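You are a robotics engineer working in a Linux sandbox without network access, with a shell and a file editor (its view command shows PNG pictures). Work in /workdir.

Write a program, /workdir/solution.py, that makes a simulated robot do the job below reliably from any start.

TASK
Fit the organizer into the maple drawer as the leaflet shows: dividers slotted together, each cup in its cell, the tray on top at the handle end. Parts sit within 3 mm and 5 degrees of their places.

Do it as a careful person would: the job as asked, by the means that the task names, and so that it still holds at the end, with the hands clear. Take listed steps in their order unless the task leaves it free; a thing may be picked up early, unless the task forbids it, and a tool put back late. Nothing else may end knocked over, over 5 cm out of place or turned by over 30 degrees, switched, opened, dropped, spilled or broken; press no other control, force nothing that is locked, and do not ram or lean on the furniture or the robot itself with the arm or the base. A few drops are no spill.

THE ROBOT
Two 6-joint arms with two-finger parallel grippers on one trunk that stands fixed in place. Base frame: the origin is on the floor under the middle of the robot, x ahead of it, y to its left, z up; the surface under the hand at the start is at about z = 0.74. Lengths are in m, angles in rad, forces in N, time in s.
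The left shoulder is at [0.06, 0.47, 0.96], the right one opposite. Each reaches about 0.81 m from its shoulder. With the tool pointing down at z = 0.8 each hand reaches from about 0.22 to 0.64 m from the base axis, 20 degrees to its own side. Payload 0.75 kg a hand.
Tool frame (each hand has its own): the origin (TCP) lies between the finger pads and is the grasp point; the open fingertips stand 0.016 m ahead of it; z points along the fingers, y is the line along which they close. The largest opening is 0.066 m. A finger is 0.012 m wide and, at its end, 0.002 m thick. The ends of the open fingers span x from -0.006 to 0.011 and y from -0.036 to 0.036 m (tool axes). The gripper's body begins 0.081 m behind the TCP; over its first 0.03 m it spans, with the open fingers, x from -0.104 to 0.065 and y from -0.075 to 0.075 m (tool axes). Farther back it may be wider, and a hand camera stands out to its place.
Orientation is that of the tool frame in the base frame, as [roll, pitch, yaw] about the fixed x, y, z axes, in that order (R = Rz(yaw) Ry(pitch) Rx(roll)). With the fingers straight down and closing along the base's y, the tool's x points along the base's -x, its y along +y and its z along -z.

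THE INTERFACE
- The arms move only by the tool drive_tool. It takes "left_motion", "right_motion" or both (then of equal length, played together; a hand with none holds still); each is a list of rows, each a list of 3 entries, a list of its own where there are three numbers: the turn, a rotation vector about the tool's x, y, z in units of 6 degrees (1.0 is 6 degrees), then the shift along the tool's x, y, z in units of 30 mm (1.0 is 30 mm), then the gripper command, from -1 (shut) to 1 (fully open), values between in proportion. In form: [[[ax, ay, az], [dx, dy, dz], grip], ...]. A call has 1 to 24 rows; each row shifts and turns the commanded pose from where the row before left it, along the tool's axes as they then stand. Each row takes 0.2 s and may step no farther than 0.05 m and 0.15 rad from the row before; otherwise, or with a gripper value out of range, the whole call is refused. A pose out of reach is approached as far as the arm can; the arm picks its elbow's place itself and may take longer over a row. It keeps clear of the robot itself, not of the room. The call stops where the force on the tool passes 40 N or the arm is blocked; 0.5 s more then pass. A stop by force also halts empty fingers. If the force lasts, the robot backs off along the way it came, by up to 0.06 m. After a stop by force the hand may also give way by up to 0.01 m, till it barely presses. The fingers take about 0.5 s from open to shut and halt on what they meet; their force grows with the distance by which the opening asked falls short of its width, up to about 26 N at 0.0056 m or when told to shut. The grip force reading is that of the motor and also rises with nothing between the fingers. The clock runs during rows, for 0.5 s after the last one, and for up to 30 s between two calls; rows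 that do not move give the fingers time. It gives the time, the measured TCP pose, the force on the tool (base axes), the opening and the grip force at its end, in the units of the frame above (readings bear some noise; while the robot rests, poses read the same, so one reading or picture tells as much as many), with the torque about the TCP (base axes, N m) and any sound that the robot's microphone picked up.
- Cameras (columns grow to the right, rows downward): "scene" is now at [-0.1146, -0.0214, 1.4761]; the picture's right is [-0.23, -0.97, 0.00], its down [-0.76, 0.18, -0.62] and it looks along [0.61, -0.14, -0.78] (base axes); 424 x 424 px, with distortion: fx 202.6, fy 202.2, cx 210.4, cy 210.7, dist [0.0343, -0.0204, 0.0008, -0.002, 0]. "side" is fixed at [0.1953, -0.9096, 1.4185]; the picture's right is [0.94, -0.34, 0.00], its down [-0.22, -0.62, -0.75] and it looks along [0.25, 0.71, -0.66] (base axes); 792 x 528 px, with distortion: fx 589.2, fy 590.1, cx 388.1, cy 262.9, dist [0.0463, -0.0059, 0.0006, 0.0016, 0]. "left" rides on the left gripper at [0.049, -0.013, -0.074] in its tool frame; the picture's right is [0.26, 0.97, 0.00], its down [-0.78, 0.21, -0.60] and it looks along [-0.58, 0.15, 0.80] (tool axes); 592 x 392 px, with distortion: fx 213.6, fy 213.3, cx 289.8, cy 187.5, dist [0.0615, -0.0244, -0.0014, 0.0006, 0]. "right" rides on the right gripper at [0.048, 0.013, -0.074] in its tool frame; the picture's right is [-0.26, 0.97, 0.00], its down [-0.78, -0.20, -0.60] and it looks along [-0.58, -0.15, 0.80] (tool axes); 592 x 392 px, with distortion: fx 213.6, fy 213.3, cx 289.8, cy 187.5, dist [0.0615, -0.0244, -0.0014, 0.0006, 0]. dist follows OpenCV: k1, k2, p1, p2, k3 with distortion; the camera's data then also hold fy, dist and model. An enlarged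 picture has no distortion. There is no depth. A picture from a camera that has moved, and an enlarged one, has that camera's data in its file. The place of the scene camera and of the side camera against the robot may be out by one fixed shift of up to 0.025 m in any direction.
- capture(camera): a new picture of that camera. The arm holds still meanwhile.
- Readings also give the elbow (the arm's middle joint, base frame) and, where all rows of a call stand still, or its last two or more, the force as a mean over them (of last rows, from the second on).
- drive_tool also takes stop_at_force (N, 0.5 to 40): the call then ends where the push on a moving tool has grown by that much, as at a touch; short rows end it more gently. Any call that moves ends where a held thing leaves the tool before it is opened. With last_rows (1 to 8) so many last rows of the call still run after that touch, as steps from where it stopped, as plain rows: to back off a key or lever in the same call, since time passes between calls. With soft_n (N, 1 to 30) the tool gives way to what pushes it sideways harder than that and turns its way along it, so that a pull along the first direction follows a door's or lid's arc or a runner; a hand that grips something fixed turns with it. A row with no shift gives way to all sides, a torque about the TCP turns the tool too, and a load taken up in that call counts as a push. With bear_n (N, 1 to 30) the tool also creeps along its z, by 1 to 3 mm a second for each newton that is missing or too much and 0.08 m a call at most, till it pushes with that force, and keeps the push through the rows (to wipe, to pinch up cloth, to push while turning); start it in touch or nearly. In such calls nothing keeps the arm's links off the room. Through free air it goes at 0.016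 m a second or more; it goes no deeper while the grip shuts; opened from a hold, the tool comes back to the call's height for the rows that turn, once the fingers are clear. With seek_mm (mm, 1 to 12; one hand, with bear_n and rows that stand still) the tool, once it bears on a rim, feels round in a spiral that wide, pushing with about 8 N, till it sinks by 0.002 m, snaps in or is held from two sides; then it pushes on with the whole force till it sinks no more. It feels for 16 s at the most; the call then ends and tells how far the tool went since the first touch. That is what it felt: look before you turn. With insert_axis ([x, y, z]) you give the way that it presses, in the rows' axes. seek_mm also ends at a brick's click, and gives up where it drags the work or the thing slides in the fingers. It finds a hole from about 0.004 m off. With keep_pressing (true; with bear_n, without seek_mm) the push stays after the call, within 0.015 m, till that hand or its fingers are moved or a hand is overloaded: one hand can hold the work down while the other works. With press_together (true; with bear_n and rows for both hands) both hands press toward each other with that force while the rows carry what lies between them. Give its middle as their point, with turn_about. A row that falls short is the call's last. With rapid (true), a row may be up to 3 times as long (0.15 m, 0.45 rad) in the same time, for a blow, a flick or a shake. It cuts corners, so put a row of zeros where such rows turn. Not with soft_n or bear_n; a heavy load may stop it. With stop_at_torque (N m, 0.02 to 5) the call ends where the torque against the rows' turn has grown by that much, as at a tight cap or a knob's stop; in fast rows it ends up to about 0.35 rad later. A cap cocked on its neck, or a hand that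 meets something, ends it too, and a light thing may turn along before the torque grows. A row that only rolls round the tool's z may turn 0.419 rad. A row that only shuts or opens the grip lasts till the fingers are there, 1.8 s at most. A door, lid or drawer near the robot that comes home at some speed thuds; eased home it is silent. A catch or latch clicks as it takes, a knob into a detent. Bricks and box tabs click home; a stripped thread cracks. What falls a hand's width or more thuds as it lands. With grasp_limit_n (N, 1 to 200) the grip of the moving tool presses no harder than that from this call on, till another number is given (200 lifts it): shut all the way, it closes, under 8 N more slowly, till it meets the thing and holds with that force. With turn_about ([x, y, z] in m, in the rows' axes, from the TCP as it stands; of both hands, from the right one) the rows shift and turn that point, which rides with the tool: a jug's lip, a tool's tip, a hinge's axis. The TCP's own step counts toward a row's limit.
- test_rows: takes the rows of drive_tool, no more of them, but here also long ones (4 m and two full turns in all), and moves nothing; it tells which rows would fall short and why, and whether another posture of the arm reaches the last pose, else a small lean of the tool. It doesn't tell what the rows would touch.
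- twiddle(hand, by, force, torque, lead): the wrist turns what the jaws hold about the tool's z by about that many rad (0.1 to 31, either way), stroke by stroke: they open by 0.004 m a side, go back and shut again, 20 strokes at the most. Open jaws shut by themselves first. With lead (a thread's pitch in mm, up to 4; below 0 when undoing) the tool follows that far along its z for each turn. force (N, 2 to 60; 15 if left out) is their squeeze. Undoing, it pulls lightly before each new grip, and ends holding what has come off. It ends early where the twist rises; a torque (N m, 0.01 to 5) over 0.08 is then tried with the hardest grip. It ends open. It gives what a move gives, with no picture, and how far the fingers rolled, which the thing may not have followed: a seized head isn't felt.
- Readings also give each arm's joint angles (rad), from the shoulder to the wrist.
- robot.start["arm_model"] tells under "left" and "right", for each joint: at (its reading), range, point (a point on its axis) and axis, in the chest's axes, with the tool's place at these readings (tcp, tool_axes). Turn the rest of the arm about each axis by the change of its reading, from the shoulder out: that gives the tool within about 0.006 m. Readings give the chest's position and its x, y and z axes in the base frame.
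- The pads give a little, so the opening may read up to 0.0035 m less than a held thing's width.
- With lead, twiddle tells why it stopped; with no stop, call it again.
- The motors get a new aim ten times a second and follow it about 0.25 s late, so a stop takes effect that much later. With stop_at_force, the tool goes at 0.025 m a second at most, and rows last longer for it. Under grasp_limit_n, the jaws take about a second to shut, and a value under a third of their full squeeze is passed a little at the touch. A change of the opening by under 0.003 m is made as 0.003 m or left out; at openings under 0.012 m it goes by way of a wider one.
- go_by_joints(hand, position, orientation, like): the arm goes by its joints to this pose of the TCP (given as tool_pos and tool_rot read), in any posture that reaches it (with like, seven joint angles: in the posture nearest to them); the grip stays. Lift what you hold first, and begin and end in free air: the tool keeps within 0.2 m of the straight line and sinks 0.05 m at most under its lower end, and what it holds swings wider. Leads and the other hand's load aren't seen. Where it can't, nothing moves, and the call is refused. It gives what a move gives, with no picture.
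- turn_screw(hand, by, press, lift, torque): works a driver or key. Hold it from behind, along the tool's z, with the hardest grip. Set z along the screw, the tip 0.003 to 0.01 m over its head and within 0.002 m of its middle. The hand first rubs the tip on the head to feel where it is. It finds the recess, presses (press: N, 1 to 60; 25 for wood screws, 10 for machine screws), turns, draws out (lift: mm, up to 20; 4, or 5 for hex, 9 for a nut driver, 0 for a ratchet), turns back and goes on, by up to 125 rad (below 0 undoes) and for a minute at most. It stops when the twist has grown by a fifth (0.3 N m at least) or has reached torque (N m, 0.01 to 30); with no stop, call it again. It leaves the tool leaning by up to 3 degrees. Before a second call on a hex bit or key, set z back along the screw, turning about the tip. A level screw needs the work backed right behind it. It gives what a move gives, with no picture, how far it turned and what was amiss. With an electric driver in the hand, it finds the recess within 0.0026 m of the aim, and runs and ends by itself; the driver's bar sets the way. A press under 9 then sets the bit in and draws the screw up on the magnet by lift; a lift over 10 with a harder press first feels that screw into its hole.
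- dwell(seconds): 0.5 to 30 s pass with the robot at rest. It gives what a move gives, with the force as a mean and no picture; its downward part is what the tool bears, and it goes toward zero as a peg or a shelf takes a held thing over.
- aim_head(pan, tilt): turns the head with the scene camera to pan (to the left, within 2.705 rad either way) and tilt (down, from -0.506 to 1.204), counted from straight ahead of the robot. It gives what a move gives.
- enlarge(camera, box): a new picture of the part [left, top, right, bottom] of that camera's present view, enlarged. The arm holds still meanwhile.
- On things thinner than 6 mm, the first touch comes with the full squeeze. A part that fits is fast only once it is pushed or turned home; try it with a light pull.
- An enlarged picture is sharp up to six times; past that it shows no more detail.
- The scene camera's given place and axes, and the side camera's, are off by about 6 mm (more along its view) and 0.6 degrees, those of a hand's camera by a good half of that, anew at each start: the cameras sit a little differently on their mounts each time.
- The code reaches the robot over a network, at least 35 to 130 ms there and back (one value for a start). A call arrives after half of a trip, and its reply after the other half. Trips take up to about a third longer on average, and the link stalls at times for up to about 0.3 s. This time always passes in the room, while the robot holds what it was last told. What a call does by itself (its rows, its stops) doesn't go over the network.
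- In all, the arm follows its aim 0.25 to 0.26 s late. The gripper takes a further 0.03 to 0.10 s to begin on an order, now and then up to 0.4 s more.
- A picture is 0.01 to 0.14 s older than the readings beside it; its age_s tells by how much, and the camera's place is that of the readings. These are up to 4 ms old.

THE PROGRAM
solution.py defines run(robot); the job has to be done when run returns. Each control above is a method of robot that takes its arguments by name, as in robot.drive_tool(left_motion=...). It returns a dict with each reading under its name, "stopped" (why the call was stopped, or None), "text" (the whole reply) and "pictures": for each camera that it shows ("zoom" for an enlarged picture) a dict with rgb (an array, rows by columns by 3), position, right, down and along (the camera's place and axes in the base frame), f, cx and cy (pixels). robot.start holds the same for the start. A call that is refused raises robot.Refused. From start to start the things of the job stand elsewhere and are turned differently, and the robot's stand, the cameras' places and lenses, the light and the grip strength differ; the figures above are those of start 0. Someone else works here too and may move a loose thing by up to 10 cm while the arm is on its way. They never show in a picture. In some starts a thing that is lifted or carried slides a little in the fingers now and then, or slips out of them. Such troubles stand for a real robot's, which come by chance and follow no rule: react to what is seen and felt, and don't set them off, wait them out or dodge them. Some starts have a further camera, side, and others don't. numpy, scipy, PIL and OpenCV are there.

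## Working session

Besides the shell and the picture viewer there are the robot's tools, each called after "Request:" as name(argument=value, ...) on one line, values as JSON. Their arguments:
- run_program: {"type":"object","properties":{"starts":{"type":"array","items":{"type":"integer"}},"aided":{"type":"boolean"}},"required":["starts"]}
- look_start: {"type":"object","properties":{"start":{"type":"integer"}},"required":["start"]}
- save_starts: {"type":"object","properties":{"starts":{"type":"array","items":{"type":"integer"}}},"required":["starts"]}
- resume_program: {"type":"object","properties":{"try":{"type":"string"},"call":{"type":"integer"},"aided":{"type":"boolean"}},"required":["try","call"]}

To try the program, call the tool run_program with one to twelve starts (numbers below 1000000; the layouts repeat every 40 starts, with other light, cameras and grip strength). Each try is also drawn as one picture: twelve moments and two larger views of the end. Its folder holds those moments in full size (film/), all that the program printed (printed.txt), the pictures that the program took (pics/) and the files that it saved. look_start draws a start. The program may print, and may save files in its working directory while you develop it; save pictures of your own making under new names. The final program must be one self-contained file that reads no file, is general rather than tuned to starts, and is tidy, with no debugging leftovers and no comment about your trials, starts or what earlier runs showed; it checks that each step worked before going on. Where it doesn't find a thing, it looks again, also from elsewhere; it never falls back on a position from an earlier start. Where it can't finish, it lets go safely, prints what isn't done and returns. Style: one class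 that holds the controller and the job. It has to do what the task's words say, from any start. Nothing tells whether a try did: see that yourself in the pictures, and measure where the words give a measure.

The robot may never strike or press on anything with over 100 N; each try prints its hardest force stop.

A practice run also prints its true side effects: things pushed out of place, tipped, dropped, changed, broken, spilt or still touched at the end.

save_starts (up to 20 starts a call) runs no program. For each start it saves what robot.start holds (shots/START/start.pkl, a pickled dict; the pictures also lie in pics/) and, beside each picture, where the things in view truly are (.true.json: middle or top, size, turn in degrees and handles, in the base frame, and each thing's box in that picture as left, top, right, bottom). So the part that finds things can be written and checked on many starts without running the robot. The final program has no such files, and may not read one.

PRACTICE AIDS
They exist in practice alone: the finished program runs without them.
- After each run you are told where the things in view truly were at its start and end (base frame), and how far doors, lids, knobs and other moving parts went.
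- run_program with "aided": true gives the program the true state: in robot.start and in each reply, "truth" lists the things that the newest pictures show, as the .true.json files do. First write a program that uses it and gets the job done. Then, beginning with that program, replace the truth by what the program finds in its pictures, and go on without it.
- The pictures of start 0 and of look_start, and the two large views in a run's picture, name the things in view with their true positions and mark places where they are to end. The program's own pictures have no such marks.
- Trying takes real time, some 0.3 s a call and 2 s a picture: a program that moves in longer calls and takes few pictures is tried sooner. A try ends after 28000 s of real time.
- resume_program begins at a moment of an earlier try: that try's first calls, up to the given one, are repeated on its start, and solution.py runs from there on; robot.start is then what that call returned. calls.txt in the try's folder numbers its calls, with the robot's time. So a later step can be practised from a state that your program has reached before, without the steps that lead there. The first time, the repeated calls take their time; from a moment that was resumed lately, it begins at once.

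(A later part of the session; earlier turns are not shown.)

```bash
cd /workdir; cat src/b_vision.py src/b_wsearch.py; cat dev/t73.py dev/t74.py dev/t75.py; cat dev/tip.py
```

```text
# ---------------------------------------------------------------- pictures

# The shares of its edges that pictures must show: to keep a thing that is hard to see, to measure it,
# to take it as found, and to search no further.
FAINT, CONFIRMED, FOUND, SURE = 0.3, 0.45, 0.62, 0.75
SUNK = 3 * MM


def camera_pose(picture):
    return frame(picture["position"], rot(rotvec(np.array([picture["right"], picture["down"], picture["along"]], float).T)))


def make_view(picture):
    """A picture without distortion, with its gradients and its colours in log terms."""
    rgb, f = np.ascontiguousarray(picture["rgb"]), picture["f"]
    free = np.ones(rgb.shape[:2], np.uint8)
    if "dist" in picture:
        lens, ideal = (np.array([[f, 0, picture["cx"]], [0, fy, picture["cy"]], [0, 0, 1]]) for fy in (picture["fy"], f))
        maps = cv2.initUndistortRectifyMap(lens, np.array(picture["dist"], float), None, ideal, rgb.shape[1::-1], cv2.CV_32FC1)
        rgb = cv2.remap(rgb, *maps, cv2.INTER_CUBIC, borderMode=cv2.BORDER_REPLICATE)
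        free = cv2.erode(cv2.remap(free, *maps, cv2.INTER_NEAREST), np.ones((3, 3)))
    smooth = cv2.GaussianBlur(rgb.astype(np.float32), (0, 0), 0.8)
    red, green, blue = np.log(smooth + 8).transpose(2, 0, 1)
    bright = (red + green + blue) / 3
    # Shade warms every colour; the terms in `bright` take that out.
    look = np.dstack([bright, green - (red + blue) / 2 + 0.06 * bright, blue - red - 0.45 * bright])
    return Record(rgb=rgb, f=f, centre=np.array([picture["cx"], picture["cy"]]), free=free, pose=camera_pose(picture),
                  gx=cv2.Sobel(smooth, -1, 1, 0) / 8, gy=cv2.Sobel(smooth, -1, 0, 1) / 8, look=look)


def stitch(tiles):
    """Enlarged pictures of one camera, joined into one."""
    f = np.mean([tile["f"] for tile in tiles])
    centres = np.array([[tile["cx"], tile["cy"]] for tile in tiles])
    centre = centres.max(0)
    size = (centre - centres.min(0) + tiles[0]["rgb"].shape[1::-1]).astype(int)
    rgb = np.zeros((size[1], size[0], 3), np.uint8)
    for tile, own in zip(tiles, centres):
        scale = f / tile["f"]
        cv2.warpAffine(np.ascontiguousarray(tile["rgb"]), np.c_[np.eye(2) * scale, centre - scale * own],
                       tuple(size.tolist()), rgb, cv2.INTER_LINEAR, cv2.BORDER_TRANSPARENT)
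    return dict(tiles[0], rgb=rgb, f=f, cx=centre[0], cy=centre[1])


def project(view, points):
    """The pixels and depths of points."""
    local = apply(inv(view.pose), points)
    return view.centre + view.f * local[..., :2] / np.maximum(local[..., 2:], MM), local[..., 2]


def sample(image, pixels):
    return cv2.remap(image, pixels.astype(np.float32), None, cv2.INTER_LINEAR)


def cast(view, pixels, bodies, favourite, shrink=0.0):
    """What the pixels would show: depth, material, face and whether that face looks up.

    The favourite body still shows where it is reckoned to be sunk a little into another."""
    rays = np.c_[(pixels - view.centre) / view.f, np.ones(len(pixels))] @ view.pose[:3, :3].T
    every = np.arange(len(rays))
    depth, material = np.full(len(rays), 9.0), np.full(len(rays), TABLE)
    face, top = np.full(len(rays), -1), np.ones(len(rays), int)
    for k, (shape, pose) in enumerate(bodies):
        eye, way = apply(inv(pose), view.pose[:3, 3]), (rays @ pose[:3, :3])[:, None] + 1e-12
        ends = (shape.low + shrink - eye) / way, (shape.high - shrink - eye) / way
        entry = np.minimum(*ends)
        reach = entry.max(2)
        reach[(reach > np.maximum(*ends).min(2)) | (reach < 0)] = np.inf
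        box = reach.argmin(1)
        reach = reach[every, box] + SUNK * (k != favourite)
        hit = reach < depth
        axis = entry[every, box].argmax(1)[hit]
        depth[hit], material[hit] = reach[hit], shape.material[box[hit]]
        face[hit], top[hit] = 3 * k + axis, np.abs(pose[2, axis]) > 0.7
    return depth, material, face, top


def pick(record, keep):
    return Record(**{name: values[keep] for name, values in vars(record).items()})


def join(records):
    return Record(**{name: np.concatenate([vars(record)[name] for record in records]) for name in vars(records[0])})


def spaced(view, points, along, gap):
    """Those points of straight edges that lie in the free part of a view, some pixels apart."""
    pixel, depth = project(view, points)
    tangent = project(view, points + along * MM)[0] - pixel
    step = np.linalg.norm(tangent, axis=1) + 1e-9
    keep = (depth > 0.03) & (pixel > 4).all(1) & (pixel < np.array(view.free.shape[::-1]) - 5).all(1)
    keep[keep] = view.free[pixel[keep, 1].astype(int), pixel[keep, 0].astype(int)]
    keep &= np.diff(np.cumsum(step * keep) // gap, prepend=-1) > 0
    return pick(Record(index=np.arange(len(points)), point=points, pixel=pixel, depth=depth,
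                       normal=tangent[:, ::-1] * [-1, 1] / step[:, None]), keep)


def outline(view, bodies, k, gap=8, clean=True):
    """The visible edges of one of the bodies, each with the change of colour expected across it."""
    shape, pose = bodies[k]
    e = spaced(view, apply(pose, shape.points), shape.along @ pose[:3, :3].T, gap)
    e = pick(e, cast(view, e.pixel, bodies, k, 0.05 * MM)[0] > e.depth - 0.1 * MM)
    across = np.vstack([e.pixel + side * e.normal for side in (-2, -0.3, 0.3, 2)])
    depth, material, face, top = (values.reshape(4, -1) for values in cast(view, across, bodies, k))
    jumps = np.diff(depth, axis=0)
    jump = np.sign(jumps[1]) * (np.abs(jumps[1]) > np.abs(jumps[::2]).max(0) + SUNK + MM)
    e.sides, e.edge = material[[0, 3]].T, shape.edge[e.index]
    e.change = LOOKS[material[3], top[3]] - LOOKS[material[0], top[0]]
    e.change[:, 0] -= 0.4 * jump * ~e.change.any(1)
    keep = e.change.any(1)
    if clean:
        keep &= (face[0] == face[1]) & (face[2] == face[3]) & (material[0] == material[1]) & (material[2] == material[3])
    # A rounded edge shows where the line of sight grazes it, or else at its middle.
    faces, radius = shape.faces[e.index] @ pose[:3, :3].T, shape.radius[e.index]
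    facing = np.einsum("nfi,ni->nf", faces, view.pose[:3, 3] - e.point)
    grazed = facing.prod(1) < 0
    share = np.where(grazed[:, None], np.abs(facing[:, ::-1]), 1.0)
    share /= np.linalg.norm(share, axis=1, keepdims=True)
    e.point = apply(pose, (shape.points * (1 - shape.taper))[e.index]) + np.einsum("n,nf,nfi->ni", radius, share - 1, faces)
    e.pixel = project(view, e.point)[0]
    return pick(e, keep & (grazed | (radius < 2.5 * MM)))


def agreement(seen, expected):
    """How well a change of colour agrees with the expected one, from -1 to 1."""
    seen, expected = seen / LOOK_SPREAD, expected / LOOK_SPREAD
    return (seen * expected).sum(-1) / np.sqrt(((seen ** 2).sum(-1) + 0.01) * ((expected ** 2).sum(-1) + 0.25))


def edges_near(view, e, reach, keep):
    """For each edge point, the likeliest edges across it in the picture: distances and weights."""
    steps = np.arange(-reach - 3, reach + 4)
    normal, tangent = e.normal[:, None], e.normal[:, None, ::-1] * [1, -1]
    line = e.pixel[:, None] + steps[:, None] * normal
    gx, gy, look, free = (np.mean([sample(image, line + side * tangent) for side in (-3, -1, 1, 3)], 0)
                          for image in (view.gx, view.gy, view.look, view.free.astype(np.float32)))
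    across, along = (np.linalg.norm(gx * way[..., :1] + gy * way[..., 1:], axis=2) for way in (normal, tangent))
    before, here, after = across[:, 2:-4], across[:, 3:-3], across[:, 4:-2]
    peak = (here > before) & (here >= after) & (free[:, 1:-5] > 0.99) & (free[:, 5:-1] > 0.99)
    distance = steps[3:-3] + peak * 0.5 * (before - after) / np.minimum(before - 2 * here + after, -1e-6)
    colour = agreement(look[:, 5:-1] - look[:, 1:-5], e.change[:, None])
    weight = (peak * here ** 2 / (here ** 2 + 12) * np.exp(-0.5 * (along[:, 3:-3] / (0.25 * here + 0.7)) ** 2)
              / (1 + np.exp(0.6 - 6 * colour)))
    best = np.argsort(-weight, 1)[:, :keep]
    return np.take_along_axis(distance, best, 1), np.take_along_axis(weight, best, 1)


def slots_shown(view, divider, others):
    """How well a picture bears out a divider's slots: above zero for, below zero against."""
    shape, e = divider[0], outline(view, [divider, *others], 0, 5)
    e = pick(e, (shape.along[e.index, 0] == 0) & (np.abs(shape.points[e.index, 0]) < shape.high.max() - 5 * MM))
    if not len(e.index):
        return 0.0
    weight = edges_near(view, e, int(np.clip(3 * MM * view.f / e.depth.mean(), 2, 20)), 1)[1][:, 0]
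    _, edge, size = np.unique(e.edge, return_inverse=True, return_counts=True)
    return (weight - 0.25) @ size[edge] ** -0.5


def blueness(view, cup, others):
    """The log ratio of blue to red just inside a cup's visible edges."""
    e = outline(view, [cup, *others], 0, 4)
    inside = (e.pixel[:, None] + [[-2.5], [2.5]] * e.normal[:, None])[e.sides == cup[0].material[0]]
    column, row = inside.clip(0, np.array(view.free.shape[::-1]) - 1).astype(int).T
    red, _, blue = np.log(view.rgb[row, column] + 8.0).T
    return blue - red


def sight(views, bodies, root, state, limit):
    """The edge points of the first bodies in all views, how they move with the state, and the pictures' edges near them."""
    parts = []
    for v, (view, twists) in enumerate(zip(views, root)):
        moved = [(shape, nudge(pose, own @ state)) for (shape, pose), own in zip(bodies, twists)] + bodies[len(twists):]
        for k, own in enumerate(twists):
            e = outline(view, moved, k)
            count, pair = len(e.index), v * len(twists) + k
            if count:
                pull = np.c_[e.normal * view.f, -(e.normal * (e.pixel - view.centre)).sum(1)]
                pull = pull / e.depth[:, None] @ view.pose[:3, :3].T
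                e.gain = np.c_[pull, np.cross(e.point - moved[k][1][:3, 3], pull)] @ own
                doubt = np.percentile(np.linalg.norm(e.gain, axis=1), 80)
                e.distance, e.weight = edges_near(view, e, int(np.clip(3 * min(doubt, limit) + 3, 5, 70)), 5 if limit > 5 else 3)
                e.pair, e.doubt, e.edge = np.full(count, pair), np.full(count, doubt), e.edge + 1000 * pair
                e.noise = (0.2 * MM * view.f / e.depth) ** 2
                parts.append(e)
    return join(parts) if parts else None


def match(e, state, limit, starts):
    """Slides edge points onto the pictures' edges, from several starts, within `limit` pixels."""
    gain, unit, wide = e.gain, np.eye(len(state)), np.minimum(e.doubt, limit)
    _, edge, size = np.unique(e.edge, return_inverse=True, return_counts=True)
    share = size[edge] ** -0.5
    moves = np.random.default_rng(0).normal(size=(starts if wide.max() > 1.2 else 1, len(state))) * (wide / e.doubt).min()
    moves[0] = 0
    for blur in np.maximum(np.outer(0.75 ** np.arange(13), np.maximum(0.35 * wide, 1)), np.sqrt(0.8 + e.noise)):
        miss = e.distance - (moves @ gain.T)[..., None]
        odds = e.weight * np.exp(-0.5 * (miss / blur[:, None]) ** 2)
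        trust = share / (odds.sum(2) + 0.1) / blur ** 2
        stiffness = (gain.T * (odds.sum(2) * trust)[:, None]) @ gain + unit
        push = ((odds * miss).sum(2) * trust) @ gain - state - moves
        moves = moves + 1.3 * np.linalg.solve(stiffness, push[..., None])[..., 0]
    merit = (np.log1p(odds.max(2) / 0.1) - 0.7) @ share - 0.5 * ((state + moves) ** 2).sum(1)
    results = []
    for k in np.argsort(-merit):
        if len(results) < 3 and all(np.abs(gain @ (moves[k] - other.move)).max() > 4 for other in results):
            chosen = np.arange(len(gain)), odds[k].argmax(1)
            good = odds[k][chosen] / (odds[k][chosen] + 0.1)
            count, shown = np.bincount(e.pair), np.bincount(e.pair, good > 0.6)
            # The points of one edge share their errors, so each edge counts as two readings.
            trust = good / (0.16 + np.bincount(edge, good)[edge] / 2 * (0.06 + e.noise))
            trust *= ((shown > CONFIRMED * count) | (count < 10))[e.pair]
            information = gain.T * trust @ gain + unit
            found = state + np.linalg.solve(information, gain.T * trust @ e.distance[chosen] - state)
            results.append(Record(state=found, move=moves[k], merit=merit[k], information=information, edges=e, good=good > 0.6))
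    return results


def fit(views, bodies, root, reach):
    """The state that best lays the first bodies' edges on those of all the pictures.

    In each view each of these bodies is nudged by root[view, body] @ state; the state is a priori a unit normal."""
    beam = [Record(state=np.zeros(root.shape[-1]))]
    for limit, starts, keep in ((reach, 64, 3), (min(reach, 5), 16, 2), (1.5, 1, 1), (1.0, 1, 1)):
        sights = [(sight(views, bodies, root, guess.state, limit), guess.state) for guess in beam]
        results = [result for e, state in sights if e for result in match(e, state, limit, starts)]
        results.sort(key=lambda result: -result.merit)
        if not results:
            return None
        beam = [result for result in results[:keep] if result.merit > results[0].merit - 30]
    best, pairs = beam[0], root.shape[:2]
    best.count, good = (np.bincount(best.edges.pair, values, np.prod(pairs)).reshape(pairs) for values in (None, best.good))
    best.share = good / np.maximum(best.count, 1)
    return best


def overhead(view, known, material, among, grid=3 * MM):
    """The changes of colour and of a material's tint, by direction, as they would be seen looking straight down.

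    The known bodies are struck out; for a search among them, only their edges."""
    eye, axes = view.pose[:3, 3], np.array([[0, -1, 0], [-1, 0, 0], [0, 0, -1.0]])
    (near, far), (right, left) = WORK_AREA + [-0.3, 0.4]
    above = Record(pose=frame(eye, axes), f=(eye[2] - TABLE_Z) / grid, centre=np.array([left - eye[1], far - eye[0]]) / grid)
    above.free = np.ones((int((far - near) / grid), int((left - right) / grid)), np.uint8)
    pixels = np.dstack(np.indices(above.free.shape)[::-1])
    ground = eye + np.dstack([(pixels - above.centre) / above.f, above.free]) * (eye[2] - TABLE_Z) @ axes
    source = project(view, ground)[0]
    free = cv2.erode(sample(view.free * (view.rgb.max(2) > 0), source), np.ones((5, 5)))
    look = sample(cv2.GaussianBlur(view.look, (0, 0), 0.6), source)
    table = (free > 0) & (np.abs(ground[..., :2] - WORK_AREA.mean(1)) < 0.4 * np.ptp(WORK_AREA, axis=1)).all(2)
    look -= np.median(look[table], 0) if table.any() else 0
    tint = cv2.inRange(look, *map(np.array, TINTS[material])) / 255
    look = cv2.GaussianBlur(np.dstack([look / LOOK_SPREAD, tint]).astype(np.float32), (0, 0), 0.7)
    for shape, pose in known:
        edges = project(above, apply(pose, shape.points))[0].round().astype(np.int32)
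        if among:
            cv2.polylines(free, np.stack([edges, edges], 1), False, 0, 2)
        else:
            cv2.fillConvexPoly(free, cv2.convexHull(edges), 0)
    steps = [1.5 * np.array([np.cos(turn), np.sin(turn)]) for turn in np.arange(16) * np.pi / 8]
    above.changes = np.array([sample(look, pixels + step) - sample(look, pixels - step) for step in steps]) * free[..., None]
    above.changes[..., :3] /= np.sqrt((above.changes[..., :3] ** 2).sum(3, keepdims=True) + 0.15)
    above.material = material
    return above


def scan(view, group, area, turns, reach=30):
    """Scores and level poses, within an area, at which a group of bodies that stand together may be."""
    windows = np.lib.stride_tricks.sliding_window_view(view.changes, (2 * reach + 1,) * 2, (1, 2))
    height = np.mean([apply(pose, shape.corners)[:, 2].max() for shape, pose in group])
    grid = (view.pose[2, 3] - TABLE_Z - 0.7 * height) / view.f
    span = 2 * reach * grid
    counts = np.ceil(np.ptp(area, axis=1) / span)
    cells = [(low + high + span * np.arange(1 - count, count, 2)) / 2 for (low, high), count in zip(area, counts)]
    found = []
    for x, y, yaws in product(*cells, np.array_split(turns, max(int(np.ptp(turns) / 0.35), 1))):
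        middle = flat(x, y, TABLE_Z, yaws.mean())
        e = join([outline(view, [(shape, middle @ pose) for shape, pose in group], k, 3, clean=False) for k in range(len(group))])
        e = pick(e, slice(None, None, len(e.point) // 130 + 1))
        change = e.change / LOOK_SPREAD
        change /= np.sqrt((change ** 2).sum(1, keepdims=True) + 0.25)
        change = np.c_[change, np.diff((e.sides == view.material).astype(int))].astype(np.float32)
        for yaw in yaws if len(change) else ():
            u, v = np.round(project(view, apply(flat(x, y, TABLE_Z, yaw) @ inv(middle), e.point))[0].T).astype(int) - reach
            way = np.round((np.arctan2(*e.normal.T[::-1]) - yaw + yaws.mean()) * 8 / np.pi).astype(int) % 16
            score = np.tensordot(change, windows[way, v.clip(0, windows.shape[1] - 1), u.clip(0, windows.shape[2] - 1)], 2)
            row, column = np.unravel_index(score.argmax(), score.shape)
            found.append((score.max() / len(change), flat(x - (row - reach) * grid, y - (column - reach) * grid, TABLE_Z, yaw)))
    return found


def spots(found, count=4, each=5):
    """The best of scored poses, without near repeats, in bunches by their place."""
    bunches = []
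    for score, pose in sorted(found, key=lambda entry: -entry[0])[:150]:
        bunch = next((bunch for bunch in bunches if np.linalg.norm(bunch.poses[0][:3, 3] - pose[:3, 3]) < 0.06), None)
        if bunch is None:
            bunches.append(Record(score=score, poses=[pose]))
        elif score > 0.75 * bunch.score and all(np.abs(offset(pose, other) / spread(20, 15)).max() > 1 for other in bunch.poses):
            bunch.poses.append(pose)
    return [bunch.poses[:each] for bunch in bunches[:count]]
import sys; sys.path.insert(0,'/workdir/dev')
from lib import *
Q=np.array([frame(.03*UP,rot(np.array(v)*np.pi/2))@frame(-.03*UP) for v in ((0,0,0),(1,0,0),(-1,0,0),(0,1,0),(0,-1,0),(2,0,0))])
def feat(view,cup,others):
    grid=np.array(list(product(np.linspace(-20,20,11),np.linspace(-20,20,11),[58])))*MM
    pts=apply(cup[1],grid); pix,depth=project(view,pts)
    to=view.pose[:3,3]-pts.mean(0); cos=to@cup[1][:3,2]/np.linalg.norm(to)
    ok=(sample(view.free,pix[None])[0]>0)&(cast(view,pix,others,-1)[0]>depth)&(depth>.03)
    if cos<.25 or ok.sum()<40: return None
    b=sample(view.look,pix[None])[0][ok,0]; A=np.c_[grid[ok,:2],np.ones(ok.sum())]
    res=b-A@np.linalg.lstsq(A,b,rcond=None)[0]
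    return cos,ok.sum(),np.median(b),np.percentile(np.abs(res),70)
rows=[]
for run in sys.argv[1:]:
    R=Run(run); k=0
    for sn in R.snaps:
        if 'names' not in sn or 'cup' not in sn['names'][0]: continue
        k+=1
        if k%2: continue
        f,pics,names=R.at(sn['call'],'post'); n=names[0]
        if n in f.lost: continue
        views={c:f.view(c,p) for c,p in pics.items()}
        for c,v in views.items():
            F=[feat(v,(SHAPES[f.kind[n]],f.pose(n)@q),f.bodies(f.known(n))) for q in Q]
            top=max([x[2] for x in F if x],default=0)
            rows+=[(run,sn['call'],n,c,j,*x,top,sum(y is not None for y in F)) for j,x in enumerate(F) if x]
pickle.dump(rows,open('/tmp/rows_'+sys.argv[1]+'.pkl','wb'))
import sys; sys.path.insert(0,'/workdir/dev')
src=open('/workdir/dev/t73.py').read(); exec(src[:src.index('rows=[]')])
for arg in sys.argv[1:]:
    run,calls=arg.split(':'); R=Run(run)
    for call in map(int,calls.split(',')):
        f,pics,names=R.at(call,'post'); n=names[0]; views={c:f.view(c,p) for c,p in pics.items()}
        start=f.estimate(); P=f.pose(n); out=[];votes=[]; sh=[]
        for q in Q:
            f.restore(start)
            for c,v in views.items(): v.pose=f.pose(c+' camera')
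            F=[feat(v,(SHAPES[f.kind[n]],P@q),f.bodies(f.known(n))) for v in views.values()]
            votes.append(sum(np.log(x[3]/.13) for x in F if x))
            f.set(n,f.parent[n],P@q,spread(3,4),P@frame(.03*UP)); r=f.measure(views,[n],14); out.append(r.merit); sh.append((r.share*np.minimum(r.count,50)).sum()/np.minimum(r.count,50).sum())
        print(run,call,f.parent[n],P[:3,2],np.round(out).astype(int),np.round(votes,1),np.round(sh,2),flush=True)
import sys; sys.path.insert(0,'/workdir/dev')
from lib import *
R=Run('034_start21'); f,pics,names=R.at(84,'post'); n='blue cup'
f.keep_out[2][0].low[0,0]=f.corners(n)[:,0].max()+.01
print(f.pose(n), f.slack)
def poke(name,spots,*pushes):
    level=levelled(f.pose(name)); t=make_touches(apply(inv(level)@f.pose(name),spots))
    ends=level,frame(pushes[-1].clip((-1,-1,0)))@level
    c=[f.rate(name,'right',e,t) for e in ends]
    print(pushes[1],[np.isfinite(x).sum() for x in c],np.isfinite(c[0]+c[1]).sum())
    for k in cheapest(c[0]+t.cost,4):
        T=level@t.pose[k]; print('    ',apply(T,FINGERTIP),T[:3,2],T[:3,0],f.joints('right',T),f.joints('right',ends[1]@t.pose[k]),c[0][k],c[1][k])
    raise RuntimeError
f.poke=poke; f.rake(n)
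for i in range(86,97):
    r=R.L['log'][i-1][2]; print(i,r['right_tool_pos'],r['right_contact_force'])

_old_prepare = Fitter.prepare
def _stage(self):
    n = 'blue cup'; h = 'right'
    self.survey(n); self.attend(self.pose(n)[:3, 3]); self.confirm(n)
    p = self.pose(n)[:3, 3].copy(); sh = self.chain[h].points[1]
    rng = np.random.default_rng(int(abs(self.lens['scene']['f']) * 1000))
    r = np.linalg.norm((p - sh)[:2]); out = (p - sh) * [1, 1, 0] / r
    keep = self.keep_out[2][0].low[0, 0]
    if r > 0.6 and p[1] < -0.345:
        self.keep_out[2][0].low[0, 0] = 0.9
        for goal in (0.775, 0.768, 0.76, 0.75):
            spot = apply(inv(self.pose(n)), p - 0.052 * out + 0.052 * UP)
            dlog('STAGE far', p, goal)
            try: self.poke(n, [spot], (goal - r + 0.018) * out); break
            except RuntimeError as e: dlog('stage failed', e)
        self.keep_out[2][0].low[0, 0] = keep
    else:
        g = self.grasps['blue']; c = self.rate(n, h, self.pose(n), g) + g.cost + 5 * (g.width < .02)
        self.grasp(n, h, pick(g, c.argmin())); self.lift(h); self.watch(n)
        for k in range(3000):
            if k % 150 == 0: yaw = rng.uniform(0, 2 * np.pi)
            rr, a = rng.uniform(0.5, 0.73), rng.uniform(-0.15, 0.5)
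            T = flat(sh[0] + rr * np.cos(a), sh[1] + rr * np.sin(a), TABLE_Z + 0.045 + rng.uniform(0, 0.05), yaw) @ frame(axes=rot([rng.uniform(65, 100) * DEG, 0, 0])) @ flat(0, 0, -0.03, rng.integers(4) * np.pi / 2)
            if distance(apply(T, SHAPES['blue'].points[::8]) * [1, 1, 0] + [0, 0, .75], self.bodies(self.known(n)) + self.keep_out[2:]).min() < 0.015: continue
            hold = self.holding(h); hold.opening[:] = 0.066
            if self.rate(n, h, T, hold, -0.004)[0] < 9:
                dlog('STAGE lying', T[:3, 3], T[:3, 2], k)
                self.travel(h, self.joints(h, lifted(T, 0.06) @ inv(self.local[n]))); self.move(h, T @ inv(self.local[n]))
                self.forget(n); self.jaws(h, 0.066); self.retire(h)
                break
    self.forget(n)
def _prepare(self):
    _old_prepare(self)
    _stage(self)
Fitter.prepare = _prepare
Fitter.unlocked = lambda self: ['blue cup']
```

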